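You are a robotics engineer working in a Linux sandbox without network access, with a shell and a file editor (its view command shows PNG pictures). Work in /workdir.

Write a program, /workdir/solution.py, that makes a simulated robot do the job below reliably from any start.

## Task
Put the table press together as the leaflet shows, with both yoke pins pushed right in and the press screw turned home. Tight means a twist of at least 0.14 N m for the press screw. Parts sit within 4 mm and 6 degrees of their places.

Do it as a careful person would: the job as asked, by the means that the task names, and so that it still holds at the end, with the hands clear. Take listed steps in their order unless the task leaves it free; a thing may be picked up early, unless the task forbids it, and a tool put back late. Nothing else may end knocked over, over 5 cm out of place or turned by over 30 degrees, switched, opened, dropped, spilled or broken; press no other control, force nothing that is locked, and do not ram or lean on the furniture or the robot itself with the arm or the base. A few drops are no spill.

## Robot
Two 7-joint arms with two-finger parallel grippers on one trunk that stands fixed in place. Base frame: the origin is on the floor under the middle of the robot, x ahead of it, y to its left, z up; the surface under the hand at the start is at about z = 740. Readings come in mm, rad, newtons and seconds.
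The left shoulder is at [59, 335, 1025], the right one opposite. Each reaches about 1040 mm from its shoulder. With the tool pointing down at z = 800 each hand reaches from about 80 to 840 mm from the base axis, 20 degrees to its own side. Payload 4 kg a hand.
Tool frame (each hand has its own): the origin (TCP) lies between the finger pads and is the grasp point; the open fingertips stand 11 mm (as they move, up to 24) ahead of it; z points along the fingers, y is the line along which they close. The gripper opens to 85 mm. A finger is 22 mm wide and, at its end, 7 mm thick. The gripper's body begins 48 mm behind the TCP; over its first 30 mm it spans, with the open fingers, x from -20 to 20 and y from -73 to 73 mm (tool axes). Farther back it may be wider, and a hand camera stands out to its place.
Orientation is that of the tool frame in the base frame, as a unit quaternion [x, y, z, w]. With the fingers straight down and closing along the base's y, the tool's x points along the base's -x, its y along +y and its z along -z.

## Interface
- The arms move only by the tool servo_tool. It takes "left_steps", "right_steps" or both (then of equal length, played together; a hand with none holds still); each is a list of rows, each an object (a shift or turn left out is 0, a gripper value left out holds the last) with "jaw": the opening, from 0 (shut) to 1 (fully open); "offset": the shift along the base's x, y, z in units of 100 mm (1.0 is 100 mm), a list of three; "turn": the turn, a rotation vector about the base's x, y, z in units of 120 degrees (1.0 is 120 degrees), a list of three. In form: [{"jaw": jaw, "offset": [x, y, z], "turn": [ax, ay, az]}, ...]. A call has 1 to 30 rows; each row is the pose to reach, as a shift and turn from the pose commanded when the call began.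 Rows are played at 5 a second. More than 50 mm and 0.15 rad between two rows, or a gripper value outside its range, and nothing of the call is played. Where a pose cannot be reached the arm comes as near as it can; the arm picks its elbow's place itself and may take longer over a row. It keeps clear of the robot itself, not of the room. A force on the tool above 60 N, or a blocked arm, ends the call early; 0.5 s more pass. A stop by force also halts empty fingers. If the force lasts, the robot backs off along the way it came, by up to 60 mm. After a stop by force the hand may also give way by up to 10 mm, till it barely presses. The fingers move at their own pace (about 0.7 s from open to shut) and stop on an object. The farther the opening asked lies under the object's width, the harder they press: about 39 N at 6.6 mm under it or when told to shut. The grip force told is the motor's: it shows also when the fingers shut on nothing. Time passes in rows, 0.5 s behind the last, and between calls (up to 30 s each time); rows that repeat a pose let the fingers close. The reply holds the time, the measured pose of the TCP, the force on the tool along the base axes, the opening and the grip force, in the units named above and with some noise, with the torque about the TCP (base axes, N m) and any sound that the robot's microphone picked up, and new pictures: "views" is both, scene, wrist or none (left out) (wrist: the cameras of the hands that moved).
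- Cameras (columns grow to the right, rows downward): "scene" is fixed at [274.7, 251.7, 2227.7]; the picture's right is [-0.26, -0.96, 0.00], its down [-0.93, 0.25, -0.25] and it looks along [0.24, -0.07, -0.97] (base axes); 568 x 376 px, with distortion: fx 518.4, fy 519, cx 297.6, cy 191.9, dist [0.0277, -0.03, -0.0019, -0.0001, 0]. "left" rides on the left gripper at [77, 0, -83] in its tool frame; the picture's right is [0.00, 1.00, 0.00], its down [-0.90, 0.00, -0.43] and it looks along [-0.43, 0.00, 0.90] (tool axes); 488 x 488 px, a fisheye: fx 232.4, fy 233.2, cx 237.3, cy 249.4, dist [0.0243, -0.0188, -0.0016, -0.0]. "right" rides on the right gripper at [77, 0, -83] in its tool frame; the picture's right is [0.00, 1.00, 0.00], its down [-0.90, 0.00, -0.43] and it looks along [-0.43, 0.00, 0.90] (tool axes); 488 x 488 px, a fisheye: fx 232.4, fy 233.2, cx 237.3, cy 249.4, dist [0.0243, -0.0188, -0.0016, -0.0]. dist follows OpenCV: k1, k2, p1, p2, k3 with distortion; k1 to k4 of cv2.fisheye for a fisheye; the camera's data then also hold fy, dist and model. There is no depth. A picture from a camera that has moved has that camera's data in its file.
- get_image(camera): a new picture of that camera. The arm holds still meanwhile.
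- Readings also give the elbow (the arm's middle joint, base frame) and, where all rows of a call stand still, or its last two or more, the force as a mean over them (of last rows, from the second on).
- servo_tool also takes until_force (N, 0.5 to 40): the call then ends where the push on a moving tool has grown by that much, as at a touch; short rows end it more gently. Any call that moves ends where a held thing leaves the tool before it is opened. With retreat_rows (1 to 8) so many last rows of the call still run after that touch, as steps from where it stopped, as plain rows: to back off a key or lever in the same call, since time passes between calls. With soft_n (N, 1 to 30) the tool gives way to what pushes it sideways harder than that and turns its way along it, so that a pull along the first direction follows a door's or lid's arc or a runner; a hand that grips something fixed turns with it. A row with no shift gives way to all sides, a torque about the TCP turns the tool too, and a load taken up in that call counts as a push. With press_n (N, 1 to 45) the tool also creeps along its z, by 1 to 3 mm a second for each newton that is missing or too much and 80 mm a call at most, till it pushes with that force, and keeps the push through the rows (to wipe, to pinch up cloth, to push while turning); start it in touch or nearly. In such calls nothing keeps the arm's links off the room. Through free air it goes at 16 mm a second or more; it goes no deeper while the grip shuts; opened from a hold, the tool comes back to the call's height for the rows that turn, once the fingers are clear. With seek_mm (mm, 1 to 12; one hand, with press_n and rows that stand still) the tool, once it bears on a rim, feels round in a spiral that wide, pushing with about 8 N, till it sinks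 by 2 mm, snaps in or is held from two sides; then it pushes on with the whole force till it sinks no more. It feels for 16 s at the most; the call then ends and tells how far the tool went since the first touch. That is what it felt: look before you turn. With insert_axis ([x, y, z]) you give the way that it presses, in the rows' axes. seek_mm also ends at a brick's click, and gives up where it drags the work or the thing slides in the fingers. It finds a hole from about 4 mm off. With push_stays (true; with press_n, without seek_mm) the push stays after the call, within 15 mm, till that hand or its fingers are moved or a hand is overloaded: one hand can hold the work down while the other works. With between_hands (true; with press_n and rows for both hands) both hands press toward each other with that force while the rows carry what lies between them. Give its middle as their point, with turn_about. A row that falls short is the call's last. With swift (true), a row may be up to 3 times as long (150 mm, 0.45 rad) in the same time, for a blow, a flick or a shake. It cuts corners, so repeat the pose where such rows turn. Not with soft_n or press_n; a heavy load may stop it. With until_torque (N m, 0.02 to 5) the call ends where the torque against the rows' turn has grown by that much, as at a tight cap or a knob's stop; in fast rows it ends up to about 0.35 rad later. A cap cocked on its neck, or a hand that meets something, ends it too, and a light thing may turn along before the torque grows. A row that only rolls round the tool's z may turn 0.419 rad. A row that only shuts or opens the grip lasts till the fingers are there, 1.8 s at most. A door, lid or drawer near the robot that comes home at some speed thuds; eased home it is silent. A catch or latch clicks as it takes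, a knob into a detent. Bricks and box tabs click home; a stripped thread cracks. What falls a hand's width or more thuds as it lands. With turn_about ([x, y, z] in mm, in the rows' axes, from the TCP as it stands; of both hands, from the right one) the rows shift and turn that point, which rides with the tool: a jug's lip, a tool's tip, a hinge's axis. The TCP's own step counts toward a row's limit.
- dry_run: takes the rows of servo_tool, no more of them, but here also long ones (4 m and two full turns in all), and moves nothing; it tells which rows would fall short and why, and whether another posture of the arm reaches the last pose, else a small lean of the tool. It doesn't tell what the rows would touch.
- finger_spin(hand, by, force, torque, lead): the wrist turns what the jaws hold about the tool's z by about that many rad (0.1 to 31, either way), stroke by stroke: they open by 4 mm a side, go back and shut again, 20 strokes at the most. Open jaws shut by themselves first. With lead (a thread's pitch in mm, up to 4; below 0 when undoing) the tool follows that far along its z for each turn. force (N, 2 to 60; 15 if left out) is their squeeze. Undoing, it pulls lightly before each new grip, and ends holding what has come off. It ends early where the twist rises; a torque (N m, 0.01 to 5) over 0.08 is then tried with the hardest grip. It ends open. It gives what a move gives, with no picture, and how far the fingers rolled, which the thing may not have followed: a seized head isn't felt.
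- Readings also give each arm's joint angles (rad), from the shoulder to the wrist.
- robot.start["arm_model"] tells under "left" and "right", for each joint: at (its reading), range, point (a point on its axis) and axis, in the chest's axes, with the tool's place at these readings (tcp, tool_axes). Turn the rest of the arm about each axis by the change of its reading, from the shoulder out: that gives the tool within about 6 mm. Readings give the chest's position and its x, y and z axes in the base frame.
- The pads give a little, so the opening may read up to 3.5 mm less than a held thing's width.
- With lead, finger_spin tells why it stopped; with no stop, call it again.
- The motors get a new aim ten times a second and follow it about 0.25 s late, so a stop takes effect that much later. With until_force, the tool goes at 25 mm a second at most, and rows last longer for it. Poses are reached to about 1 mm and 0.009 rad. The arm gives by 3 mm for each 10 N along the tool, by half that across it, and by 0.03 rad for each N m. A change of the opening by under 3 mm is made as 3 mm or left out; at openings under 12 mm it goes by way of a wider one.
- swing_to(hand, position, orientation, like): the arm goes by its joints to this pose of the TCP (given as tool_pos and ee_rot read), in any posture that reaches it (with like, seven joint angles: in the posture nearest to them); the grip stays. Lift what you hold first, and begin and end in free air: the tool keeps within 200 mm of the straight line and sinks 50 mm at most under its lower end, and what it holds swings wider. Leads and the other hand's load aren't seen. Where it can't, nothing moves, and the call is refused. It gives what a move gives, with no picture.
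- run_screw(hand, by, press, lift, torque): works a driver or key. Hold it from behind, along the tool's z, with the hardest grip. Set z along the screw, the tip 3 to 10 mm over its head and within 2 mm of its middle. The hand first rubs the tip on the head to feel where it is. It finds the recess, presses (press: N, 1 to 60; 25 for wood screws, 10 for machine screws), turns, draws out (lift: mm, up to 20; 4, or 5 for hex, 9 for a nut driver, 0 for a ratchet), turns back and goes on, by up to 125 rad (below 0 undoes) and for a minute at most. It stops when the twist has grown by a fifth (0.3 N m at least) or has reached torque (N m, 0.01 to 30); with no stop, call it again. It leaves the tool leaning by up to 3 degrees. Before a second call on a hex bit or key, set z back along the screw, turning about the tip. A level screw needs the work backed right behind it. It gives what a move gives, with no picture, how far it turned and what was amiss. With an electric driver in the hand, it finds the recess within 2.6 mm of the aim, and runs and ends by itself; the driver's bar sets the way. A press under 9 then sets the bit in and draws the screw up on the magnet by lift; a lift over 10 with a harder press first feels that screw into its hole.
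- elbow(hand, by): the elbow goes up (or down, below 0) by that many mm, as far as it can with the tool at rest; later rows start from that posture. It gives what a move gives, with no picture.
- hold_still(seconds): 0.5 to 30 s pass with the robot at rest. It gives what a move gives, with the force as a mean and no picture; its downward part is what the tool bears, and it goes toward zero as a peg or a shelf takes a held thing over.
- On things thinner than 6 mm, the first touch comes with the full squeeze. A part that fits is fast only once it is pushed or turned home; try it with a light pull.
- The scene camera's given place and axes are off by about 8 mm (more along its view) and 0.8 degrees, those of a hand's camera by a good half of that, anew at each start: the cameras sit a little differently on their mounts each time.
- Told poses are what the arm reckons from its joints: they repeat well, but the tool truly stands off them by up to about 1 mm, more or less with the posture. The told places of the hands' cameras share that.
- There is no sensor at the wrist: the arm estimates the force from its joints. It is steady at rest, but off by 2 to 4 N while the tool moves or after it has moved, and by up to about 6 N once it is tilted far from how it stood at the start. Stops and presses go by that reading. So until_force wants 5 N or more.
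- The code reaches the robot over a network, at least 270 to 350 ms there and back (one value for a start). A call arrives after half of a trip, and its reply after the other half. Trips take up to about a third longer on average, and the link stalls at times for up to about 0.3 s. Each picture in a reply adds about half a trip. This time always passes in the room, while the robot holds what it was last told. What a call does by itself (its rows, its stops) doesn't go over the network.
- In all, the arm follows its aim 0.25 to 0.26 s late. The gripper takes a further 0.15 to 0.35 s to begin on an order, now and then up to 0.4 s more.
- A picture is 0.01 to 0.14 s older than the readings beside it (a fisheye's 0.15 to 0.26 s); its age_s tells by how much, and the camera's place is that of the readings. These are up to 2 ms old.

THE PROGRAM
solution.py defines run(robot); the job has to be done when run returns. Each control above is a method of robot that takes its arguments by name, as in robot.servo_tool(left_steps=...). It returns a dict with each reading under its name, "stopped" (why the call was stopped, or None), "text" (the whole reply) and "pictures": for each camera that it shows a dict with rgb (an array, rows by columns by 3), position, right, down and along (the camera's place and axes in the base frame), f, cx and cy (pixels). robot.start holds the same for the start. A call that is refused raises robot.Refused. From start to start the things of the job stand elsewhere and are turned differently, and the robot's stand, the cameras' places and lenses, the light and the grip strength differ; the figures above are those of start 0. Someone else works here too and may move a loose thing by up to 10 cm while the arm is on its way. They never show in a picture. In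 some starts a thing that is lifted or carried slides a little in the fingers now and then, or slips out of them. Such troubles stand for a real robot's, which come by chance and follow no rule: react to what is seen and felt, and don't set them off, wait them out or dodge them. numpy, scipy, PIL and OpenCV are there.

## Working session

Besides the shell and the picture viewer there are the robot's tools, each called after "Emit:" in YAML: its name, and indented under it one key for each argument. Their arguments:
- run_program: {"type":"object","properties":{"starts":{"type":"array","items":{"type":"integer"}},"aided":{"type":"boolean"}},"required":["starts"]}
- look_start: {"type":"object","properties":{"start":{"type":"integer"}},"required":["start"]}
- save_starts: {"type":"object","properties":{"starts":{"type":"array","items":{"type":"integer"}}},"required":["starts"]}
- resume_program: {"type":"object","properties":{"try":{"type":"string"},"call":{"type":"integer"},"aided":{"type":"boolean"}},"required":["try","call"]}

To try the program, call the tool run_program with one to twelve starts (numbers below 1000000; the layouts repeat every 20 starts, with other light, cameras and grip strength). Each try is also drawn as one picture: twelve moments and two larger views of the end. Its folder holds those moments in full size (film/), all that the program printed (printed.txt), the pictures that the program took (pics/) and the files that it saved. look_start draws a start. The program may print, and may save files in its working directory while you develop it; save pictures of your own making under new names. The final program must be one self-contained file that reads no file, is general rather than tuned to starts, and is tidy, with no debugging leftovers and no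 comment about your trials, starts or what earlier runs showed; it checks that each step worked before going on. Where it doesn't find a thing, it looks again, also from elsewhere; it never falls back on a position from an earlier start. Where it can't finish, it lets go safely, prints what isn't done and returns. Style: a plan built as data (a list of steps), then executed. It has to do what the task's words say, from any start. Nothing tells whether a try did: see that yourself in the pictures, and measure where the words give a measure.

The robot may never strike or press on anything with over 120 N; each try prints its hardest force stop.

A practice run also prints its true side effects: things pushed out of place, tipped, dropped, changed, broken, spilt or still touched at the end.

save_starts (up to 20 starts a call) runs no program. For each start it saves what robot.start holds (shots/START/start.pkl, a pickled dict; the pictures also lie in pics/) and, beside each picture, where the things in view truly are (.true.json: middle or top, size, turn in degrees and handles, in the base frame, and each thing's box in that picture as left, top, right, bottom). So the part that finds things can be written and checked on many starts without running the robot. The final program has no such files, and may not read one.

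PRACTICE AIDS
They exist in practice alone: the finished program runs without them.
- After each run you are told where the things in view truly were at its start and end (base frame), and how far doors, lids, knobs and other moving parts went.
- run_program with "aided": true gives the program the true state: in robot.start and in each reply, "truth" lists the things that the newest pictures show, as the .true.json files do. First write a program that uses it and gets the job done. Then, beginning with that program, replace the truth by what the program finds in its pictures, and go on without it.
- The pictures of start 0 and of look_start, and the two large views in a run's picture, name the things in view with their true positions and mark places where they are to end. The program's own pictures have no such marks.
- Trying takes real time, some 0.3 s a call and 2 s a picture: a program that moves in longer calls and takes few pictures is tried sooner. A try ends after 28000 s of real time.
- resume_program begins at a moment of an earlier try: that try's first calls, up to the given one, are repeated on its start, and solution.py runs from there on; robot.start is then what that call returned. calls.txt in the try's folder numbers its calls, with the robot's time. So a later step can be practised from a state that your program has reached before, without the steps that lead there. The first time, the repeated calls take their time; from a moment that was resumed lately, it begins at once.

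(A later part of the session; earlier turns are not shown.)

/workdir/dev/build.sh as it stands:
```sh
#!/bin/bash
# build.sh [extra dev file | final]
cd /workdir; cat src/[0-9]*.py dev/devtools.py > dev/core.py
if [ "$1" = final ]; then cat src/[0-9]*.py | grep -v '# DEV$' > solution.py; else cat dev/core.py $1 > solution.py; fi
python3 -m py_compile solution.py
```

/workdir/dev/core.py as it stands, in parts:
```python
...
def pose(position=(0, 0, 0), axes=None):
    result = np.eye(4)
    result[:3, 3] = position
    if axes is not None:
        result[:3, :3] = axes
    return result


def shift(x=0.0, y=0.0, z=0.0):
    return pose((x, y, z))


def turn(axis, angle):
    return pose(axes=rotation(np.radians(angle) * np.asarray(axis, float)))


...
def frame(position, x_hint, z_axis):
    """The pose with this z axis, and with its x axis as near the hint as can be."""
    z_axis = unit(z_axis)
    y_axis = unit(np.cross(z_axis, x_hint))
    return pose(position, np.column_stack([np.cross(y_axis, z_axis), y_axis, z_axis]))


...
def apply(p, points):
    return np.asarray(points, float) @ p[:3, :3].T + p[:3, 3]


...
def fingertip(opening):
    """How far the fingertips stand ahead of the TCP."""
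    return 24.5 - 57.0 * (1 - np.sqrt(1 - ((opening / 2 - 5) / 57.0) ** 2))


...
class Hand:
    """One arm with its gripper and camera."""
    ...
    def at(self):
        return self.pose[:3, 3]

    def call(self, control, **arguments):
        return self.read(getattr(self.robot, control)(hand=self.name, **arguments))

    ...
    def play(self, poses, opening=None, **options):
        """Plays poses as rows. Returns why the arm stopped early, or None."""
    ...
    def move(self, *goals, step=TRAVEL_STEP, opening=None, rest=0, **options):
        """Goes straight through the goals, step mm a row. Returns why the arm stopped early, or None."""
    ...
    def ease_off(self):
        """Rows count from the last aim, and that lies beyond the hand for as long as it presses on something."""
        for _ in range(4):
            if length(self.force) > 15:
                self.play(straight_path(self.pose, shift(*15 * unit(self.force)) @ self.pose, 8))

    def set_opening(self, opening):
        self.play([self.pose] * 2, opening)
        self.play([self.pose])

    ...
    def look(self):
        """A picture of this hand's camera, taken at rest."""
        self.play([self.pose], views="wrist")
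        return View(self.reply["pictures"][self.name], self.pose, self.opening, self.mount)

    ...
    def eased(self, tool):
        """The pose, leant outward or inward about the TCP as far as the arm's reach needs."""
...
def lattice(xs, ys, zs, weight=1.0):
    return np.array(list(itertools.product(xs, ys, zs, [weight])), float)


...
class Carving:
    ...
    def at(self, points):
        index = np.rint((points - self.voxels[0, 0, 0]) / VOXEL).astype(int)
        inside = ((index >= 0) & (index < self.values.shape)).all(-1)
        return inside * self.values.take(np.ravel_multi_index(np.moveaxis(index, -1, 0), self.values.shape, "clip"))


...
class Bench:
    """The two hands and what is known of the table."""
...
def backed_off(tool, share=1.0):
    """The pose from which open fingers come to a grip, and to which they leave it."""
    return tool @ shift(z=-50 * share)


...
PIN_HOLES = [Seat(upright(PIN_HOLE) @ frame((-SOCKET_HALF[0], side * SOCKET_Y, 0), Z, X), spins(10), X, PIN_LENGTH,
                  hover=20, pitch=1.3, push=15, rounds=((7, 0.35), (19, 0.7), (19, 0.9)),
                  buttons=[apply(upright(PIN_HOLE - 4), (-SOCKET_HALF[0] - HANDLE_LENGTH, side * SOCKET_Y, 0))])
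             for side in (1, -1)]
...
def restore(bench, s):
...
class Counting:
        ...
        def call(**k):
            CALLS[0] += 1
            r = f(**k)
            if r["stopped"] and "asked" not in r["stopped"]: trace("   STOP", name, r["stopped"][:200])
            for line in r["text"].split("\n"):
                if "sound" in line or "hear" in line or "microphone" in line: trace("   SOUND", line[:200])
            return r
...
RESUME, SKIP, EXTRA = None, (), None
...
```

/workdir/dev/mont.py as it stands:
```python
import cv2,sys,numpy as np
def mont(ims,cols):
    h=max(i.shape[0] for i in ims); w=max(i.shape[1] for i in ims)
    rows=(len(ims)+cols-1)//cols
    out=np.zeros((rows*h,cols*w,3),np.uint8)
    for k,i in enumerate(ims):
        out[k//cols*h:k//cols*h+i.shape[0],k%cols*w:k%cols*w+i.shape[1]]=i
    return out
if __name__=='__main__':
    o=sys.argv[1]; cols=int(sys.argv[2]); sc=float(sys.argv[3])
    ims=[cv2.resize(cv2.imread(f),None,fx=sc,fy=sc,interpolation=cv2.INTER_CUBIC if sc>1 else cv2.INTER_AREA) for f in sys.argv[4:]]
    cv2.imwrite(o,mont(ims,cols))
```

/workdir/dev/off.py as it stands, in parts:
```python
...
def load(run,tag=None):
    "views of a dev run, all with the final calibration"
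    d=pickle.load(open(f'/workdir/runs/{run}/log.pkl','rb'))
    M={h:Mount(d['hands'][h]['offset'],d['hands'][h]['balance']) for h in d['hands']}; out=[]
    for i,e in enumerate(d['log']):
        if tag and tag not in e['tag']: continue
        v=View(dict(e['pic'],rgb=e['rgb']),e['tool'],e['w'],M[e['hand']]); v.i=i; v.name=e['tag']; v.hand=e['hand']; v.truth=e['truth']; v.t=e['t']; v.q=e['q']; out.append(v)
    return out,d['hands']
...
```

```bash
cd /workdir && python3 - <<'E'
import pickle,cv2,numpy as np,sys
sys.path.insert(0,'dev')
from mont import mont
D=pickle.load(open('runs/035_start176/log.pkl','rb'))
L=D['log']
for i in range(50,64): print(i,L[i]['tag'],L[i]['hand'],round(L[i]['t']),L[i]['tool'][:3,3].round())
ims=[cv2.resize(L[i]['rgb'][:,:,::-1],None,fx=1,fy=1) for i in (52,53,58,59,61,62)]
cv2.imwrite('v/p176a.png',mont(ims,3))
E
grep -n "PIN\b\|PIN_\|HANDLE" src/*.py | head -40
```

```text
50 held yoke right 815 [ 487.  119. 1003.]
51 pre pin right 850 [ 412. -213.  827.]
52 held pin right 863 [401.  -3. 804.]
53 held pin right 913 [397.  -3. 806.]
54 lead pin left 948 [4.550e+02 1.000e+00 1.002e+03]
55 lead pin left 953 [ 470.  -12. 1002.]
56 lead pin left 958 [ 486.    0. 1003.]
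57 lead pin left 964 [ 478.   18. 1002.]
58 examine pin left 981 [ 481.    5. 1004.]
59 examine pin left 986 [ 470.   16. 1003.]
60 examine pin left 991 [ 456.    6. 1003.]
61 examine pin left 997 [ 463.   -8. 1004.]
62 pre pin left 1026 [445. -20. 850.]
63 lead pin left 1043 [ 454.    3. 1002.]
src/60_parts.py:277:HANDLE_RADIUS, HANDLE_LENGTH, PIN_RADIUS, PIN_LENGTH = 8.0, 40.0, 4.0, 32.0
src/60_parts.py:278:TRAY_HEIGHT, PIN_IN_TRAY = 12.0, TABLE + 18.0
src/60_parts.py:279:PIN_HANDLE = cylinder(HERE, HANDLE_RADIUS, -HANDLE_LENGTH, 0)
src/60_parts.py:283:    handle = cylinder_outline(eye, HANDLE_RADIUS, -HANDLE_LENGTH, 0, spacing=2.0)
src/60_parts.py:284:    shaft = cylinder_outline(eye, PIN_RADIUS, 0, PIN_LENGTH, (False, True), spacing=2.0)
src/60_parts.py:285:    shaft = shaft.repeat(np.where(shaft[:, 2] > PIN_LENGTH - 0.1, 3, 1), axis=0)        # the tip matters most
src/60_parts.py:286:    return np.vstack([handle[(handle[:, 2] < -0.1) | (eye[2] < 0)], unhidden(eye, shaft, [PIN_HANDLE])])
src/60_parts.py:291:    grid = level_grid(*area, PIN_IN_TRAY + 2, 2.0)
src/60_parts.py:307:        guess = frame((*point[:2], PIN_IN_TRAY), Z, turn(Z, yaw)[:3, 0])
src/60_parts.py:312:            pins.append(Part(PIN, fit.pose, [tray]))
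src/60_parts.py:316:PIN_GRIP = frame((0, 0, -22), -Z, -X)
src/60_parts.py:321:    found = holds(shift(z=40) @ PIN_GRIP, 2 * PIN_RADIUS, range(-24, 25, 12), (6, 3), 60, 5)
src/60_parts.py:323:        found += holds(shift(z=along) @ PIN_GRIP, 2 * HANDLE_RADIUS, range(-48, 49, 12), (6, 3, 0, -2), abs(along), 4.5)
src/60_parts.py:325:        found += holds(frame((0, aside, (PIN_LENGTH - HANDLE_LENGTH) / 2), side, -X), PIN_LENGTH + HANDLE_LENGTH, (0,),
src/60_parts.py:330:PIN = Kind("pin", pin_outline, None, [PIN_HANDLE, cylinder(HERE, PIN_RADIUS, 0, PIN_LENGTH)], find_pins, spins(10),
src/60_parts.py:331:           holds(PIN_GRIP, 2 * HANDLE_RADIUS, range(-25, 11, 5), (6, 5, 4, 3, 2), play=6), rough_pin_holds(),
src/70_bench.py:5:COUNTS = {STAVE: 12, YOKE: 1, HOOP: 1, PLATE: 1, PIN: 2, BLOCK: 1, SCREW: 1}
src/90_plan.py:9:SLOT_DEPTH, PIN_HOLE = 21.6, TABLE + 46.0
src/90_plan.py:21:PIN_HOLES = [Seat(upright(PIN_HOLE) @ frame((-SOCKET_HALF[0], side * SOCKET_Y, 0), Z, X), spins(10), X, PIN_LENGTH,
src/90_plan.py:23:                  buttons=[apply(upright(PIN_HOLE - 4), (-SOCKET_HALF[0] - HANDLE_LENGTH, side * SOCKET_Y, 0))])
src/90_plan.py:44:    *[Step(f"push pin {n} right in", fit_part, (PIN, PIN_HOLES)) for n in (1, 2)],
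```

View /workdir/v/p176a.png

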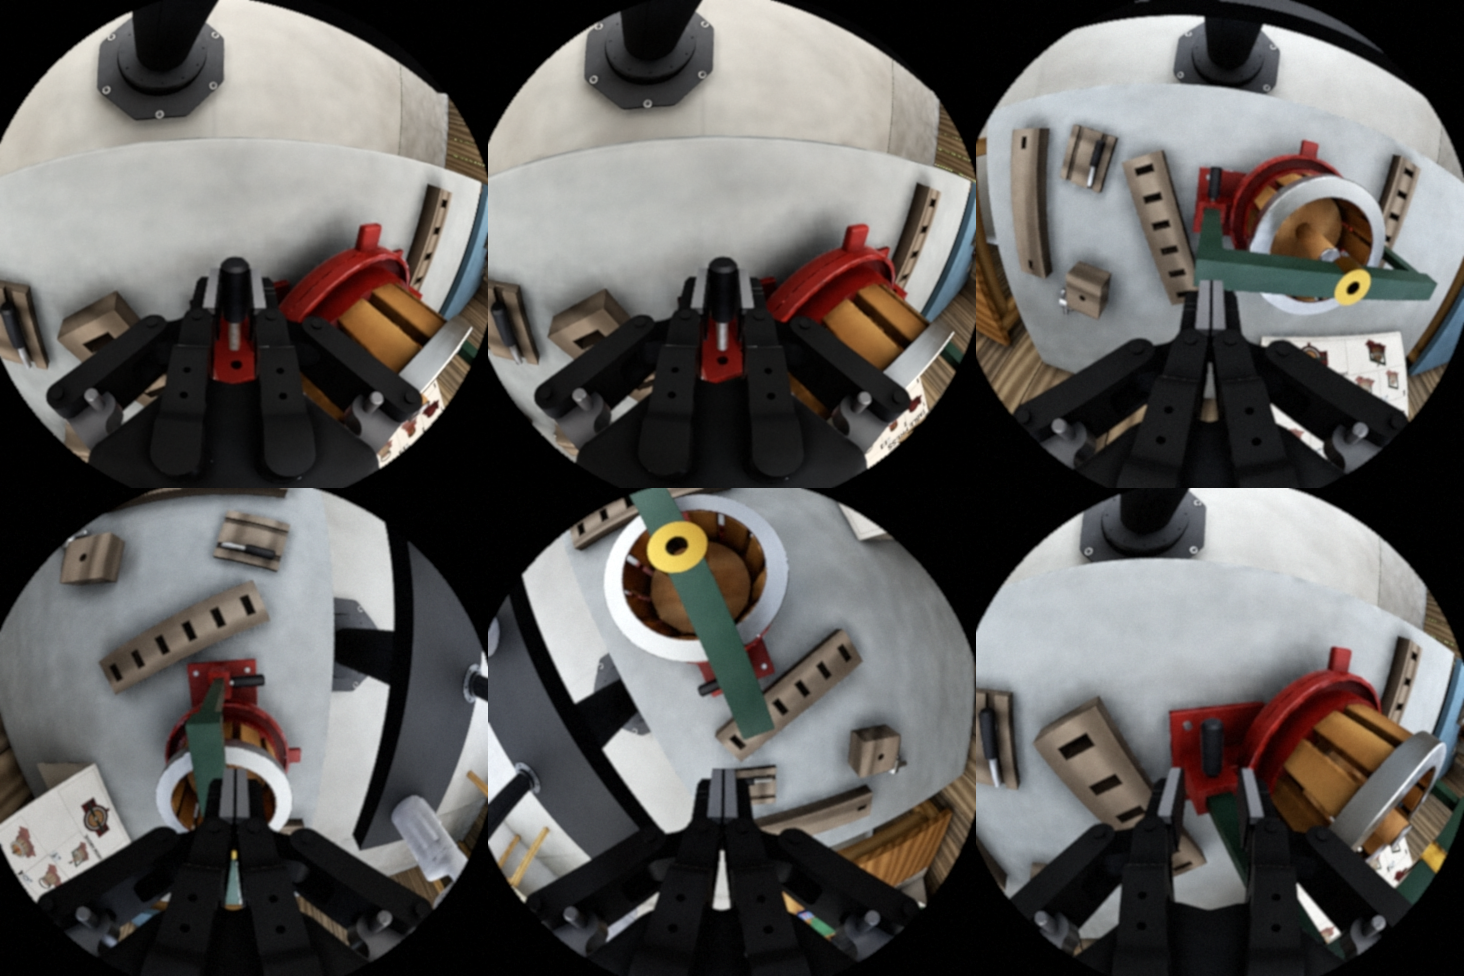

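```bash
cd /workdir && python3 - <<'E'
import pickle,cv2,numpy as np,sys
sys.path.insert(0,'dev')
from mont import mont
D=pickle.load(open('runs/035_start176/log.pkl','rb'))
L=D['log']
def crop(i,x,y,r=45): return cv2.resize(np.ascontiguousarray(L[i]['rgb'][y-r:y+r,x-r:x+r,::-1]),None,fx=5,fy=5,interpolation=cv2.INTER_CUBIC)
ims=[crop(52,236,335),crop(53,236,335),crop(58,238,195),crop(59,235,195),crop(61,235,195),crop(62,236,270)]
cv2.imwrite('v/p176b.png',mont(ims,3))
E
sed -n 275,335p src/60_parts.py
```

```text
# ---- the pins: the frame lies where handle and shaft meet, z toward the tip

HANDLE_RADIUS, HANDLE_LENGTH, PIN_RADIUS, PIN_LENGTH = 8.0, 40.0, 4.0, 32.0
TRAY_HEIGHT, PIN_IN_TRAY = 12.0, TABLE + 18.0
PIN_HANDLE = cylinder(HERE, HANDLE_RADIUS, -HANDLE_LENGTH, 0)


def pin_outline(eye):
    handle = cylinder_outline(eye, HANDLE_RADIUS, -HANDLE_LENGTH, 0, spacing=2.0)
    shaft = cylinder_outline(eye, PIN_RADIUS, 0, PIN_LENGTH, (False, True), spacing=2.0)
    shaft = shaft.repeat(np.where(shaft[:, 2] > PIN_LENGTH - 0.1, 3, 1), axis=0)        # the tip matters most
    return np.vstack([handle[(handle[:, 2] < -0.1) | (eye[2] < 0)], unhidden(eye, shaft, [PIN_HANDLE])])


def find_pins(views, area):
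    """The pins in their tray, by their black handles and the shafts that stand out from what is beside them."""
    grid = level_grid(*area, PIN_IN_TRAY + 2, 2.0)
    black, light, wood = (evidence(views, tint, grid) for tint in (blackness, lightness, woodiness))

    def layers():
        for yaw in range(0, 360, 6):
            along, across = stencil_axes(52, 2.0, yaw)
            across = np.abs(across)
            handle = (across < 7) & (along > -39) & (along < -1)
            around = (across < 15) & (along > -47) & (along < 8) & ((across > 9) | (along < -41) | (along > 1))
            ahead = (along > 6) & (along < 30)
            shaft = contrast_stencil(ahead & (across < 3), ahead & (across > 7) & (across < 12))
            standing_out = np.abs(filtered(light, shaft)) + np.abs(filtered(wood, shaft))
            yield yaw, filtered(black, contrast_stencil(handle, around)) * (0.4 + 0.6 * ramp(standing_out, 0, 0.6))

    pins = []
    for score, point, yaw in peaks(layers(), grid, 4, 36):
        guess = frame((*point[:2], PIN_IN_TRAY), Z, turn(Z, yaw)[:3, 0])
        fit = fit_outline(views, pin_outline, guess, (0, 3, 3, 5, 0, 0))
        tray = box(flat(*fit.pose[:2, 3], TABLE, heading(fit.pose[:3, 2])) @ shift(x=-4), 45, 22, 0, TRAY_HEIGHT)
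        trace("     pin", round(score, 2), round(fit.share, 2), fit.pose[:2, 3].round(), round(heading(fit.pose[:3, 2])))  # DEV
        if score > 0.25 and fit.share > 0.4:
            pins.append(Part(PIN, fit.pose, [tray]))
    return pins


PIN_GRIP = frame((0, 0, -22), -Z, -X)


def rough_pin_holds():
    """By the handle at a slant, by the shaft, or from end to end."""
    found = holds(shift(z=40) @ PIN_GRIP, 2 * PIN_RADIUS, range(-24, 25, 12), (6, 3), 60, 5)
    for along in (-12, 0, 14):
        found += holds(shift(z=along) @ PIN_GRIP, 2 * HANDLE_RADIUS, range(-48, 49, 12), (6, 3, 0, -2), abs(along), 4.5)
    for aside, side in itertools.product((0, 7, -7), (Y, -Y)):
        found += holds(frame((0, aside, (PIN_LENGTH - HANDLE_LENGTH) / 2), side, -X), PIN_LENGTH + HANDLE_LENGTH, (0,),
                       (6, 3), 80 + abs(aside), 6)
    return found


PIN = Kind("pin", pin_outline, None, [PIN_HANDLE, cylinder(HERE, PIN_RADIUS, 0, PIN_LENGTH)], find_pins, spins(10),
           holds(PIN_GRIP, 2 * HANDLE_RADIUS, range(-25, 11, 5), (6, 5, 4, 3, 2), play=6), rough_pin_holds(),
           rests=[turn(Y, -90), turn(Y, 90), HERE], cue=blackness,
           probes=np.vstack([lattice((-4, 4), (-4, 4), (-36, -25, -15, -4)), lattice((0,), (0,), (-46, 6, 12), -1),
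                             ring(13, -20, 6, -0.7)]))
```

View /workdir/v/p176b.png

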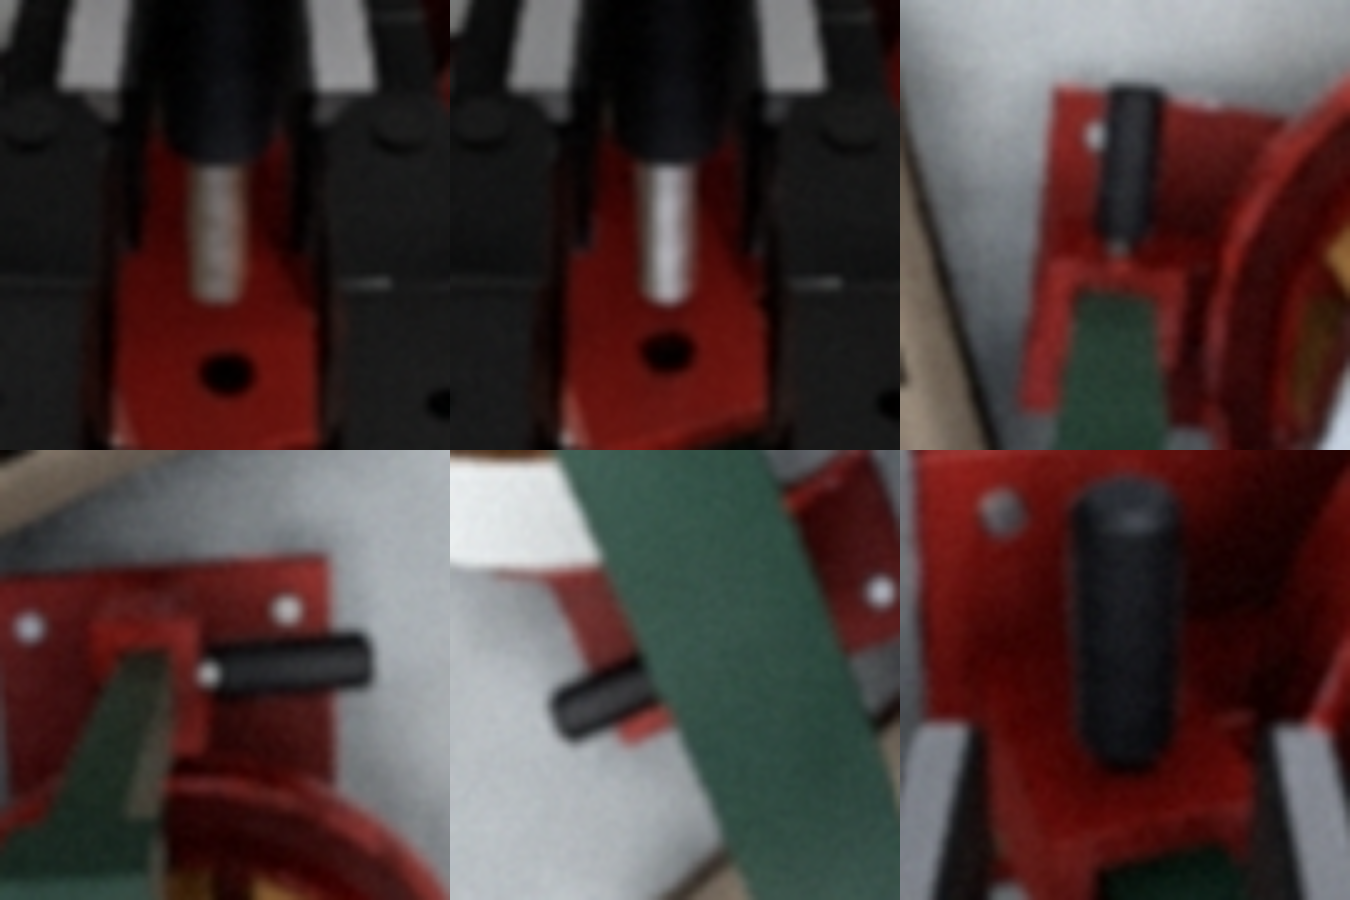

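```bash
cd /workdir && ls src && cat src/40_*.py
```

```text
10_geometry.py
20_chain.py
25_solids.py
30_vision.py
40_hand.py
50_base.py
60_parts.py
65_stray.py
70_bench.py
75_jobs.py
80_fit.py
85_screw.py
90_plan.py


# ---------------------------------------------------------------- a hand

FULL_OPENING = 85.0
CAMERA_IN_TOOL = np.array([77.0, 0.0, -83.0])
ROW_TURN = 8.0
MAX_ROWS = 30
TRAVEL_STEP, CARRY_STEP, TRAVEL_MARGIN = 36.0, 22.0, 20.0
SWING_FLOOR = TABLE + 320.0     # over all that stands on the table, with room for a swing to sink


def straight_path(start, goal, step):
    """Poses from start to goal, no more than a row apart."""
    distance, angle = gap(start, goal)
    count = max(1, int(np.ceil(max(distance / step, angle / ROW_TURN))))
    swing = rotvec(goal[:3, :3] @ start[:3, :3].T)
    return [pose(start[:3, 3] + (goal[:3, 3] - start[:3, 3]) * share, rotation(swing * share) @ start[:3, :3])
            for share in np.arange(1, count + 1) / count]


def turning_path(start, goal, windings, step):
    """Like straight_path, but the yaw takes so many extra full turns on the way."""
    (yaw, lean), (goal_yaw, goal_lean) = yaw_and_lean(start), yaw_and_lean(goal)
    spin = wrap(goal_yaw - yaw) + 360 * windings
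    tilt = length(goal_lean - lean)
    angle = np.hypot(spin, tilt) + abs(spin) * 0.1 * (max(length(lean), length(goal_lean)) > 15)
    count = max(1, int(np.ceil(max(gap(start, goal)[0] / step, angle / (ROW_TURN - 0.8)))))
    return [tool_pose(start[:3, 3] + (goal[:3, 3] - start[:3, 3]) * share, yaw + spin * share,
                      lean + (goal_lean - lean) * share) for share in np.arange(1, count + 1) / count]


def raised(p, height):
    return shift(z=max(0.0, height - p[2, 3])) @ p


class Hand:
    """One arm with its gripper and camera."""

    def __init__(self, robot, name):
        self.robot, self.name = robot, name
        self.side = 1 if name == "left" else -1
        self.chain = Chain(robot.start, name)
        self.mount = Mount()
        self.rest = tool_pose((480, self.side * 520, 1150), self.side * 60)
        self.base = None        # the press base, as this arm and its camera reckon
        self.load = None        # what it holds
        self.read(robot.start)

    def read(self, reply):
        def reading(key):
            return np.array(reply[f"{self.name}_{key}"], float)
        self.pose = pose(reading("tool_pos"), Rotation.from_quat(reading("ee_rot")).as_matrix())
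        self.force, self.moment = reading("ft_force"), reading("moment")
        self.opening, self.joints, self.elbow = float(reading("grip_width")), reading("joint angles"), reading("elbow")
        self.reply = reply
        if self.load and self.opening < self.load.width - 5:
            raise Slipped(f"the {self.load.kind.name} slipped out of the {self.name} hand")
        return reply["stopped"]

    @property
    def at(self):
        return self.pose[:3, 3]

    def call(self, control, **arguments):
        return self.read(getattr(self.robot, control)(hand=self.name, **arguments))

    def avoid_mast(self):
        """An elbow that has sagged inward to the mast blocks the arm."""
        if length(self.elbow[:2] - MAST) < MAST_ROOM + 45 and self.side * self.chain.swivel(self.joints) > 12:
            trace("   ELBOW", self.elbow, round(self.side * self.chain.swivel(self.joints)))  # DEV
            self.call("elbow", by=150)
            trace("      to", self.elbow, round(self.side * self.chain.swivel(self.joints)), self.reply["stopped"])  # DEV

    def play(self, poses, opening=None, **options):
        """Plays poses as rows. Returns why the arm stopped early, or None."""
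        while poses:
            self.avoid_mast()
            count = next((i for i, p in enumerate(poses[:MAX_ROWS]) if gap(self.pose, p)[1] > 170), MAX_ROWS)
            rows = [{"offset": ((p[:3, 3] - self.at) / 100).tolist(),
                     "turn": (rotvec(p[:3, :3] @ self.pose[:3, :3].T) / np.radians(120)).tolist()}
                    for p in poses[:count]]
            if opening is not None:
                rows[0]["jaw"] = float(np.clip(opening / FULL_OPENING, 0, 1))
            stopped = self.read(self.robot.servo_tool(**{f"{self.name}_steps": rows}, **options))
            reached, poses = poses[:count][-1], poses[count:]
            if stopped:
                return stopped
            if poses:
                if gap(self.pose, reached)[0] > 15 or gap(self.pose, reached)[1] > 6:
                    return "fell short"
                poses = straight_path(self.pose, poses[0], 45) + poses[1:]
        return None

    def move(self, *goals, step=TRAVEL_STEP, opening=None, rest=0, **options):
        """Goes straight through the goals, step mm a row. Returns why the arm stopped early, or None."""
        path, last = [], self.pose
        for goal in goals:
            path += straight_path(last, goal, step)
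            last = goal
        stopped = self.play(path + [last] * rest, opening, **options)
        if not stopped and gap(self.pose, last)[0] > 15:
            if "until_force" not in options or length(self.force) < 15:
                raise Failed(f"the {self.name} arm cannot follow to {last[:3, 3].round()}")
            stopped = "held back"
        return stopped

    def ease_off(self):
        """Rows count from the last aim, and that lies beyond the hand for as long as it presses on something."""
        for _ in range(4):
            if length(self.force) > 15:
                self.play(straight_path(self.pose, shift(*15 * unit(self.force)) @ self.pose, 8))

    def set_opening(self, opening):
        self.play([self.pose] * 2, opening)
        self.play([self.pose])

    def points(self, opening=None):
        """The outside of the hand and its load, in the tool frame."""
        own = hand_points(round(self.opening if opening is None else opening))
        return np.vstack([own, apply(self.load.held, self.load.kind.points)]) if self.load else own

    def hurdle(self, line, solids, points, step):
        """The line of poses, raised just so far that these points of the tool pass over the solids."""
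        floor = min(line[0][2, 3], line[-1][2, 3])
        ceiling = max(solid.bounds[1, 2] for solid in solids) + np.linalg.norm(points, axis=1).max()

        def at_height(p, height):
            return self.eased(shift(z=height - p[2, 3]) @ p)

        def lowest(p):
            heights = np.arange(floor, ceiling, 12.0)[::-1]
            return next((h + 12 for h in heights if clearance(apply(at_height(p, h), points), solids) < TRAVEL_MARGIN), floor)

        needed = np.array([lowest(p) for p in line])
        needed[[0, -1]] = np.maximum(needed[[0, -1]], (line[0][2, 3], line[-1][2, 3]))
        index = np.arange(len(line))
        needed = (needed - 0.8 * step * (np.abs(index - index[:, None]) - 1).clip(0)).max(1)
        needed = np.minimum(np.maximum.accumulate(needed), np.maximum.accumulate(needed[::-1])[::-1])
        corners = [line[0], *(at_height(p, height) for p, height in zip(line, needed)), line[-1]]
        return [p for a, b in zip(corners, corners[1:]) for p in straight_path(a, b, 1.35 * step)]

    def route(self, start, joints, goal, solids, points, step):
        """A low path clear of these solids that the arm can follow from these joint angles; None if there is none."""
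        spin = wrap(yaw_and_lean(goal)[0] - yaw_and_lean(start)[0])
        options = []
        for windings in (0, -1, 1):
            if abs(joints[6] - self.side * 0.85 * np.radians(spin + 360 * windings)) < 4.2:
                path = self.hurdle([start] + turning_path(start, goal, windings, step), solids, points, step)
                track = self.chain.follow(joints, path)
                if track is not None and abs(self.chain.swivel(track[-1])) < 80 and \
                        self.chain.room(track) > min(0.06, self.chain.room(joints) - 0.02):
                    options.append((min(self.chain.room(track[-1]), 0.3) - 0.001 * len(path), windings, path))
        return max(options)[2] if options else None

    def posture(self, goal):
        """Joint angles for a pose, with the elbow up and a little outward; None if out of reach."""
        seed = np.array([-0.2, 0.5, -0.6, 1.5, 0.3, 1.2, 0.0])
        tool = self.chain.forward(seed)[0]
        tracks = [self.chain.follow(seed, turning_path(tool, goal, windings, 60.0)) for windings in (0, -1, 1)]
        ends = [track[-1] for track in tracks if track is not None]
        joints = min(ends, key=lambda end: abs(end[6]), default=None)
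        if joints is None:
            return None
        for _ in range(40):
            error = self.side * self.chain.swivel(joints) + 12 + 9 * joints[6]
            if abs(error) < 3:
                break
            tool, points, axes = self.chain.forward(joints)
            idle = np.linalg.svd(np.vstack([np.cross(axes, tool[:3, 3] - points).T / 300, axes.T]))[2][-1]
            trials = [joints + sign * 0.08 * idle for sign in (1, -1)]
            trial = min(trials, key=lambda q: abs(self.side * self.chain.swivel(q) + 12 + 9 * q[6]))
            track = self.chain.follow(trial, [goal])
            if track is None:
                break
            joints = track[-1]
        return joints if self.chain.room(joints) > 0.05 else None

    def swing(self, goal):
        """Goes to a pose high in free air, into the usual posture."""
        joints = self.posture(goal)
        if joints is None:
            raise Failed(f"the {self.name} arm cannot reach {goal[:3, 3].round()}")
        self.call("swing_to", position=goal[:3, 3].tolist(), like=joints.tolist(),
                  orientation=Rotation.from_matrix(goal[:3, :3]).as_quat().tolist())

    def unwind(self, goal, points):
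        """Swings, high up and near the shoulder, into a posture from which the goal is easy to reach."""
        height = SWING_FLOOR + np.linalg.norm(points[points[:, 2] > -40], axis=1).max()

        def drawn_in(p):
            away = length((p[:3, 3] - self.chain.shoulder)[:2])
            return self.eased(shift(*((480 - away) * self.outward(p[:3, 3]))) @ raised(p, height))

        trace("   SWING", self.name, round(height), where(self.pose), "to", where(goal))  # DEV
        self.move(self.eased(raised(self.pose, height - 60)), drawn_in(self.pose))
        self.swing(drawn_in(goal))

    def travel(self, goal, solids, opening=None):
        """Goes to a pose without touching these solids."""
        points = self.points() if opening is None else np.vstack([self.points(), self.points(opening)])
        step = CARRY_STEP if self.load else TRAVEL_STEP
        for attempt in range(3):
            self.ease_off()
            if gap(self.pose, goal)[0] < 1 and gap(self.pose, goal)[1] < 1 and opening is None:
                return
            path = self.route(self.pose, self.joints, goal, solids, points, step) if attempt != 1 else None
            if not path:
                self.unwind(goal, points)
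                path = self.route(self.pose, self.joints, goal, solids, points, step)
            stopped = self.play(path, opening) if path else "no way"
            distance, angle = gap(self.pose, goal)
            if distance < 5 and angle < 3:
                return
            trace("   SHORT", self.name, round(distance), round(angle), stopped, where(goal), self.joints)  # DEV
            if stopped and "force" in stopped:
                break
        raise Failed(f"the {self.name} hand did not get to {goal[:3, 3].round()}")

    def look(self):
        """A picture of this hand's camera, taken at rest."""
        self.play([self.pose], views="wrist")
        return View(self.reply["pictures"][self.name], self.pose, self.opening, self.mount)

    def outward(self, point):
        """The level direction from the shoulder to a point."""
        return unit((np.asarray(point) - self.chain.shoulder)[:2])

    def eased(self, tool):
        """The pose, leant outward or inward about the TCP as far as the arm's reach needs."""
        if self.chain.strain(tool) == 0:
            return tool
        way = np.cross([*self.outward(tool[:3, 3]), 0], Z)
        for angle in sorted(range(-40, 70, 2), key=abs):
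            leant = pose(tool[:3, 3], turn(way, angle)[:3, :3] @ tool[:3, :3])
            if self.chain.strain(leant) == 0:
                return leant
        return tool

    def awkwardness(self, tool):
        """By how many degrees a pose's yaw comes too near the ends of the last joint."""
        turned = self.side * (yaw_and_lean(tool)[0] - heading(self.outward(tool[:3, 3])))
        return max(0.0, abs(wrap(turned - 165)) - 130)

    def viewpoint(self, target, yaw, distance, lean=(0.0, 0.0), off_axis=15.0):
        """A pose from which the camera sees the target, leaning as far as the arm's reach needs."""
        sight = turn(Y, -off_axis)[:3, 2]
        for extra in sorted(range(-40, 68, 4), key=abs):
            tool = tool_pose((0, 0, 0), yaw, np.asarray(lean) + extra * self.outward(target))
            tool = shift(*(target - apply(tool, CAMERA_IN_TOOL + distance * sight))) @ tool
            if self.chain.strain(tool) == 0:
                break
        return tool
```

```bash
cd /workdir && cat dev/embed.py; grep -n "SOCKET" src/50_base.py | head; cat > dev/x_pin.py <<'E'


def run(robot):
    hand = Hand(robot, "right")
    def say(what):
        print(what, hand.at.round(1), hand.force, hand.moment, hand.opening, hand.reply["stopped"], [l for l in hand.reply["text"].split("\n") if "ound" in l or "hear" in l])
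    say("start")
    hand.call("hold_still", seconds=1); say("still")
    for f in (10, 10):
        hand.move(shift(x=10) @ hand.pose, step=1, until_force=f, soft_n=3); say(f"push {f}")
        hand.call("hold_still", seconds=1); say("still")
    hand.look()
    start = hand.pose
    for d in ((0, 0, 1.5), (0, 0, -1.5), (0, 1.5, 0), (0, -1.5, 0)):
        hand.play([shift(*d) @ hand.pose] * 3, press_n=15, insert_axis=[1, 0, 0]); say(f"wiggle {d}")
        hand.play([shift(*-np.array(d)) @ hand.pose] * 3, press_n=15, insert_axis=[1, 0, 0]); say(f"back")
    hand.look()
    hand.set_opening(26)
    hand.move(backed_off(hand.pose)); hand.look()
E
dev/build.sh dev/x_pin.py
```

```text
"embed.py run step-name [nth] : prints RESUME literal; the call number goes to stderr"
import sys,pickle,base64,zlib
d=pickle.load(open(f'/workdir/runs/{sys.argv[1]}/log.pkl','rb'))
p=[p for p in d['points'] if sys.argv[2] in p['step']][int(sys.argv[3]) if len(sys.argv)>3 else 0]
print(p['step'],'call',p['call'],file=sys.stderr)
print('RESUME = pickle.loads(__import__("zlib").decompress(__import__("base64").b64decode("%s")))'%base64.b64encode(zlib.compress(pickle.dumps(p))).decode())
6:SOCKET_TOP = TABLE + 61.6
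7:SOCKET_Y = 116.0
8:SOCKET_HALF = (12.6, 16.6)
20:    mouth = rectangle_edges(6.6, 10.6, SOCKET_TOP - FLOOR_TOP, inward=1.0, spacing=3.0)
22:                     [moved(shift(y=s * SOCKET_Y), mouth) for s in (1, -1)])
30:               *[box(shift(y=side * SOCKET_Y), *SOCKET_HALF, BELOW_FLOOR, SOCKET_TOP - FLOOR_TOP) for side in (1, -1)]]
```

Emit:
resume_program:
  try: "035_start176"
  call: 389

```text
start 176: the program crashed; ended at 952 s after 18 calls; force stops 0; side effects: press yoke is still touched; picture: runs/036_start176/film.png
truly, at the start (base frame, mm): oak stave middle [372.0, 328.0, 796.0], turned -95.0 degrees; oak stave middle [414.0, 325.0, 796.0], turned -95.0 degrees; oak stave middle [455.0, 321.0, 796.0], turned -95.0 degrees; oak stave middle [497.0, 318.0, 796.0], turned -95.0 degrees; oak stave middle [539.0, 314.0, 796.0], turned -95.0 degrees; oak stave middle [581.0, 311.0, 796.0], turned -95.0 degrees; oak stave middle [451.0, -95.0, 796.0], turned -70.0 degrees; oak stave middle [490.0, -80.0, 796.0], turned -70.0 degrees; oak stave middle [529.0, -66.0, 796.0], turned -70.0 degrees; oak stave middle [569.0, -51.0, 796.0], turned -70.0 degrees; oak stave middle [608.0, -37.0, 796.0], turned -70.0 degrees; oak stave middle [648.0, -23.0, 796.0], turned -70.0 degrees; yoke pin middle [444.0, -177.0, 758.0], turned -107.0 degrees; yoke pin middle [431.0, -219.0, 758.0], turned -107.0 degrees; top hoop middle [453.0, 580.0, 749.0], turned 9.0 degrees; pressing plate middle [626.0, 450.0, 787.0], turned -104.0 degrees
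truly, at the end (base frame, mm): oak stave middle [522.0, 64.0, 835.0], turned -150.0 degrees; oak stave middle [522.0, 176.0, 835.0], turned -30.0 degrees; oak stave middle [546.0, 152.0, 835.0], turned -60.0 degrees; oak stave middle [490.0, 56.0, 835.0], turned 0.0 degrees; oak stave middle [545.0, 88.0, 835.0], turned 60.0 degrees; oak stave middle [490.0, 184.0, 835.0], turned 0.0 degrees; oak stave middle [458.0, 65.0, 835.0], turned -30.0 degrees; oak stave middle [458.0, 176.0, 835.0], turned 30.0 degrees; oak stave middle [426.0, 120.0, 835.0], turned 91.0 degrees; oak stave middle [435.0, 88.0, 835.0], turned -60.0 degrees; oak stave middle [435.0, 152.0, 835.0], turned 60.0 degrees; oak stave middle [554.0, 120.0, 835.0], turned 90.0 degrees; yoke pin middle [443.0, -177.0, 758.0], turned -107.0 degrees; yoke pin middle [473.0, 5.0, 788.0], turned -92.0 degrees; top hoop middle [490.0, 120.0, 879.0], turned 9.0 degrees; pressing plate middle [490.0, 120.0, 854.0], turned 163.0 degrees
start [442.7  -3.  807.2] [-16.9   0.9  -1.4] [-0.07  0.18  0.11] 16.0 None []
still [452.6  -2.6 806.4] [-3.5  2.5 -5. ] [ 0.03 -0.12  0.01] 16.0 None []
push 10 [453.   -2.6 806.4] [-3.1 -0.1 -1.6] [ 0.03 -0.2  -0.08] 16.0 stopped in row 9 (right hand): the force on the tool changed by as much as was asked; the commanded pose now lies on the row's line, as far along as the tool got []
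still [453.   -2.6 806.4] [-2.1 -0.2 -1.7] [ 0.01 -0.22 -0.09] 16.0 None []
push 10 [453.1  -2.6 806.4] [-2.2 -0.1 -1.1] [ 0.03 -0.23 -0.07] 16.0 stopped in row 8 (right hand): the force on the tool changed by as much as was asked; the commanded pose now lies on the row's line, as far along as the tool got []
still [453.1  -2.6 806.4] [-2.  -0.5 -1.3] [ 0.03 -0.25 -0.08] 16.0 None []
wiggle (0, 0, 1.5) [453.5  -2.5 806.3] [-13.5  -2.2   0.3] [0.02 0.   0.01] 16.0 None []
back [453.7  -2.3 805.9] [-14.6  -3.1   1.6] [0.04 0.04 0.  ] 16.0 None []
wiggle (0, 0, -1.5) [454.1  -1.6 804.9] [-14.6  -1.6   2.4] [ 0.01  0.17 -0.04] 16.0 None []
back [454.2  -1.6 804.8] [-13.5  -0.6  -1.3] [0.02 0.18 0.  ] 16.0 None []
wiggle (0, 1.5, 0) [454.2  -1.4 804.8] [-16.   -3.8   0. ] [ 0.    0.18 -0.03] 16.0 None []
back [454.3  -1.4 804.7] [-14.8  -1.6  -0.6] [ 0.    0.21 -0.01] 16.0 None []
wiggle (0, -1.5, 0) [454.3  -1.6 804.7] [-15.2   1.   -1.3] [0.04 0.26 0.02] 16.0 None []
back [454.3  -1.5 804.7] [-15.   -0.3  -0.9] [0.04 0.23 0.  ] 16.0 None []
Traceback (most recent call last):
  File "solution.py", line 2528, in run
    hand.move(backed_off(hand.pose)); hand.look()
    ~~~~~~~~~^^^^^^^^^^^^^^^^^^^^^^^
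  File "solution.py", line 777, in move
    raise Failed(f"the {self.name} arm cannot follow to {last[:3, 3].round()}")
<run_path>.Failed: the right arm cannot follow to [458. -18. 852.]
```

```bash
cd /workdir && cat runs/036_start176/calls.txt | tail -22; ls runs/036_start176/pics runs/036_start176/film
```

```text
386 914.6 s servo_tool
387 915.7 s servo_tool
388 919.1 s servo_tool
389 922.0 s servo_tool
390 923.8 s hold_still
391 926.4 s servo_tool
392 928.3 s hold_still
393 930.7 s servo_tool
394 932.6 s hold_still
395 933.7 s servo_tool
396 935.3 s servo_tool
397 936.8 s servo_tool
398 938.4 s servo_tool
399 939.9 s servo_tool
400 941.3 s servo_tool
401 942.8 s servo_tool
402 944.3 s servo_tool
403 945.8 s servo_tool
404 946.8 s servo_tool
405 949.0 s servo_tool
406 950.1 s servo_tool
407 951.4 s servo_tool
runs/036_start176/film:
00_0s.png
01_41s.png
02_71s.png
03_117s.png
04_169s.png
05_239s.png
06_298s.png
07_415s.png
08_580s.png
09_762s.png
10_849s.png
11_952s.png

runs/036_start176/pics:
448_right.json
448_right.png
458_right.json
458_right.png
```

View /workdir/runs/036_start176/film.png

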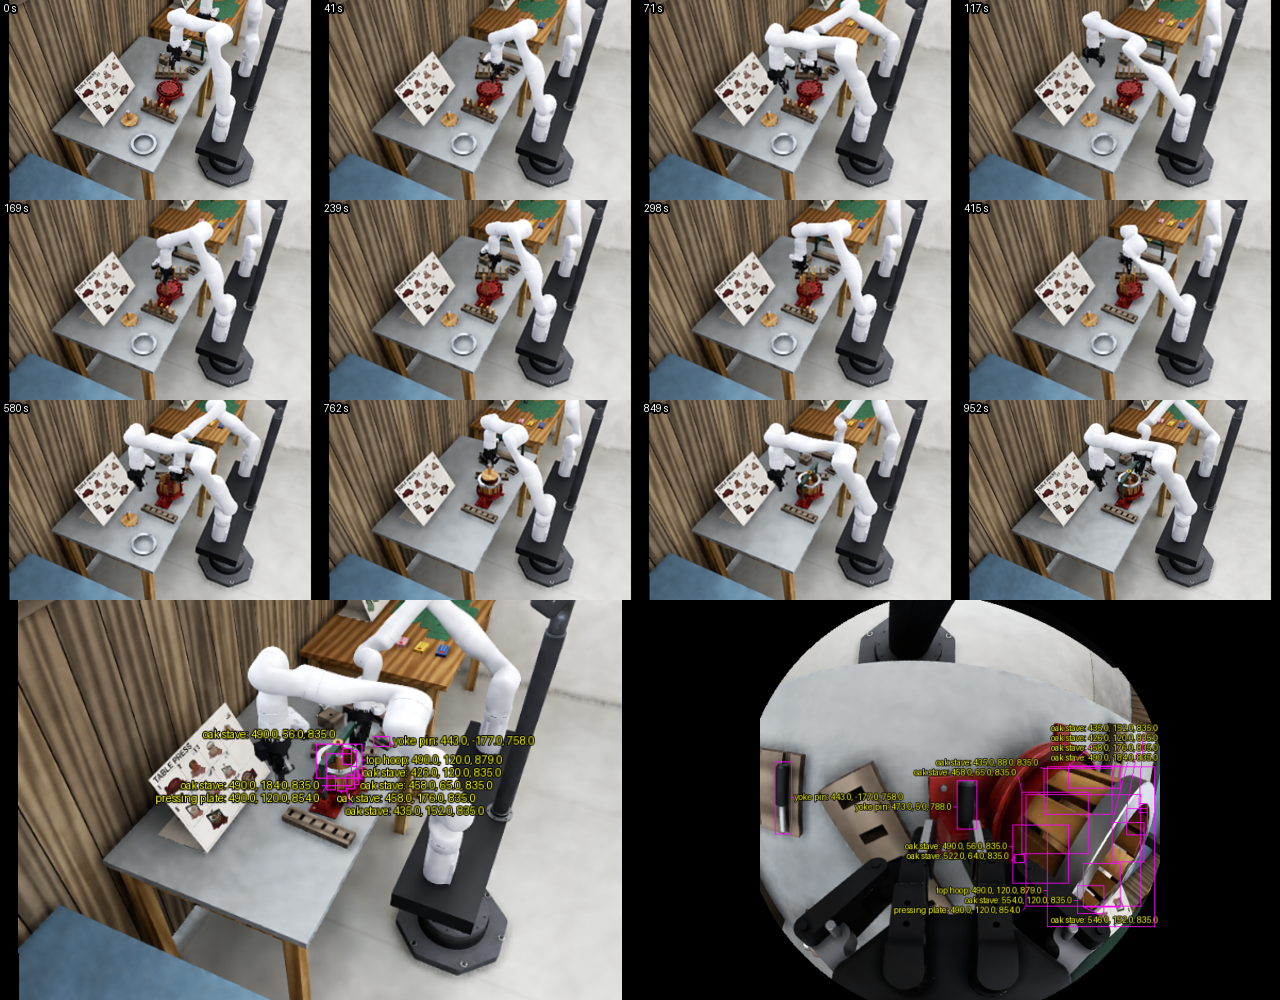

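```bash
cd /workdir && python3 dev/embed.py 035_start176 "push pin 1" > /tmp/emb.py; cat /tmp/emb.py > dev/x_pin.py; cat >> dev/x_pin.py <<'E'


def run(robot):
    bench = Bench(robot); restore(bench, RESUME["state"])
    hand = bench.right
    def say(what):
        print(what, hand.at.round(1), hand.force, hand.moment, hand.opening, (hand.reply["stopped"] or "")[:60], flush=True)
    say("start"); print(robot.start["text"][:600])
    hand.set_opening(26); say("open")
    hand.move(backed_off(hand.pose), step=15); say("off")
    seat = PIN_HOLES[1]
    button, way = apply(hand.base, seat.buttons[0]), hand.base[:3, :3] @ seat.way
    axes = hand.eased(pose(button - fingertip(0) * hand.pose[:3, 2], hand.pose[:3, :3]))[:3, :3]
    corners = lattice((-11, 11), (-7, 7), (fingertip(0),))[:, :3] @ axes.T
    touch = pose(button - corners[corners @ way > (corners @ way).max() - 1.5].mean(0), axes)
    print("touch", touch[:3, 3], axes)
    ready = shift(*(-25 * way)) @ touch
    hand.move(backed_off(ready, 0.5), opening=0, rest=1); say("above")
    hand.move(ready, step=5, until_force=12); say("ready")
    hand.move(shift(*(5 * way)) @ touch, step=3, rest=2, until_force=40); say("pushed")
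    print("proud", (touch[:3, 3] - hand.at) @ way)
    hand.look(); say("look")
    for force in (12, 20):
        across = frame((0, 0, 0), np.cross(hand.pose[:3, 1], way) + 0.01 * (X + Y), way)[:3, :3]
        circle = [shift(*(across @ (3 * turn(Z, a)[:3, 0]))) @ hand.pose for a in range(0, 720, 60)] + [hand.pose] * 3
        hand.play(circle, press_n=force, insert_axis=way.tolist()); say(f"rubbed {force}")
        print("proud", (touch[:3, 3] - hand.at) @ way)
        hand.play([hand.pose]); say("rest")
    hand.ease_off(); say("eased")
    hand.move(ready, backed_off(ready, 0.5), step=15); say("back")
    hand.look()
E
dev/build.sh dev/x_pin.py
```

```text
push pin 1 right in call 352
```

Emit:
resume_program:
  try: "035_start176"
  call: 389

```text
start 176: the program ran to its end; ended at 949 s after 14 calls; force stops 0; side effects: none; picture: runs/037_start176/film.png
truly, at the start (base frame, mm): oak stave middle [372.0, 328.0, 796.0], turned -95.0 degrees; oak stave middle [414.0, 325.0, 796.0], turned -95.0 degrees; oak stave middle [455.0, 321.0, 796.0], turned -95.0 degrees; oak stave middle [497.0, 318.0, 796.0], turned -95.0 degrees; oak stave middle [539.0, 314.0, 796.0], turned -95.0 degrees; oak stave middle [581.0, 311.0, 796.0], turned -95.0 degrees; oak stave middle [451.0, -95.0, 796.0], turned -70.0 degrees; oak stave middle [490.0, -80.0, 796.0], turned -70.0 degrees; oak stave middle [529.0, -66.0, 796.0], turned -70.0 degrees; oak stave middle [569.0, -51.0, 796.0], turned -70.0 degrees; oak stave middle [608.0, -37.0, 796.0], turned -70.0 degrees; oak stave middle [648.0, -23.0, 796.0], turned -70.0 degrees; yoke pin middle [444.0, -177.0, 758.0], turned -107.0 degrees; yoke pin middle [431.0, -219.0, 758.0], turned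 -107.0 degrees; top hoop middle [453.0, 580.0, 749.0], turned 9.0 degrees; pressing plate middle [626.0, 450.0, 787.0], turned -104.0 degrees
truly, at the end (base frame, mm): oak stave middle [522.0, 64.0, 835.0], turned -150.0 degrees; oak stave middle [522.0, 176.0, 835.0], turned -30.0 degrees; oak stave middle [546.0, 152.0, 835.0], turned -60.0 degrees; oak stave middle [490.0, 56.0, 835.0], turned 0.0 degrees; oak stave middle [545.0, 88.0, 835.0], turned 60.0 degrees; oak stave middle [490.0, 184.0, 835.0], turned 0.0 degrees; oak stave middle [458.0, 65.0, 835.0], turned -30.0 degrees; oak stave middle [458.0, 176.0, 835.0], turned 30.0 degrees; oak stave middle [426.0, 120.0, 835.0], turned 91.0 degrees; oak stave middle [435.0, 88.0, 835.0], turned -60.0 degrees; oak stave middle [435.0, 152.0, 835.0], turned 60.0 degrees; oak stave middle [554.0, 120.0, 835.0], turned 90.0 degrees; yoke pin middle [443.0, -177.0, 758.0], turned -107.0 degrees; top hoop middle [490.0, 120.0, 879.0], turned 9.0 degrees; pressing plate middle [490.0, 120.0, 854.0], turned 163.0 degrees; press yoke middle [490.0, 120.0, 858.0], turned 90.0 degrees
start [442.7  -3.  807.2] [-16.9   0.9  -1.4] [-0.07  0.18  0.11] 16.0 
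t: 922.0
left_tool_pos: [479.1, 520.6, 1150.1]
left_ee_rot: [-0.5, 0.866, 0.0, -0.001]
left_ft_force: [0.0, 2.0, 0.4]
left_moment: [-0.19, -0.01, -0.05]
left_grip_width: 0.0
left_grasp_force: 26.2
left_joint angles: [-0.887, 0.476, -0.862, 1.054, 0.361, 1.752, 2.244]
left_elbow: [173.1, 481.0, 1400.8]
right_tool_pos: [442.7, -3.0, 807.2]
right_ee_rot: [-0.004, 0.986, 0.167, -0.026]
right_ft_force: [-16.9, 0.9, -1.4]
right_moment: [-0.07, 0.18, 0.11]
right_grip_width: 16.0
right_grasp_force: 33.1
right_joint angles: [0.009, 0.874, -0.817, 1.778, 0.52, 0.592, 2.162]
right_elbow: [380.1, -335.1, 
open [442.6  -3.  807.1] [-0.6  0.8 -0.7] [-0.12 -0.03 -0.06] 26.5 
off [455.9 -21.1 856.4] [-1.4  0.  -3. ] [ 0.22 -0.18 -0.16] 26.5 
touch [424.58  -4.3  805.17] [[-1.    0.01 -0.03]
 [ 0.    0.94  0.34]
 [ 0.03  0.34 -0.94]]
above [400.7 -12.8 828.6] [-0.2  0.5 -1.2] [ 0.02 -0.17  0.11] 0.0 
ready [399.6  -4.  805.1] [ 0.8 -0.8  1.1] [0.1  0.09 0.01] 0.0 
pushed [415.3  -3.4 805.1] [-22.1  -2.7   5.7] [0.07 0.09 0.02] 0.0 
proud 9.276234971029785
look [415.3  -3.2 805.2] [-22.   -2.6   5.9] [0.09 0.08 0.02] 0.0 
rubbed 12 [425.6  -5.2 803.8] [-11.5  -1.5  -0.2] [-0.12 -0.06  0.07] 0.0 
proud -1.0249661221907576
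rest [425.6  -5.1 803.7] [-11.5  -1.4  -0.4] [-0.12 -0.07  0.08] 0.0 
rubbed 20 [425.9  -5.2 803.6] [-20.3  -5.1   2.7] [ 0.23 -0.11 -0.06] 0.0 
proud -1.3249660551462732
rest [425.8  -4.9 803.3] [-19.8  -4.7   2.7] [ 0.18 -0.03 -0.05] 0.0 
eased [424.1  -7.9 807.2] [ 0.2  1.8 -0.5] [-0.19 -0.02  0.05] 0.0 
back [400.1 -12.7 829.3] [-1.1 -0.6 -0.1] [-0.01 -0.13  0.04] 0.0
```

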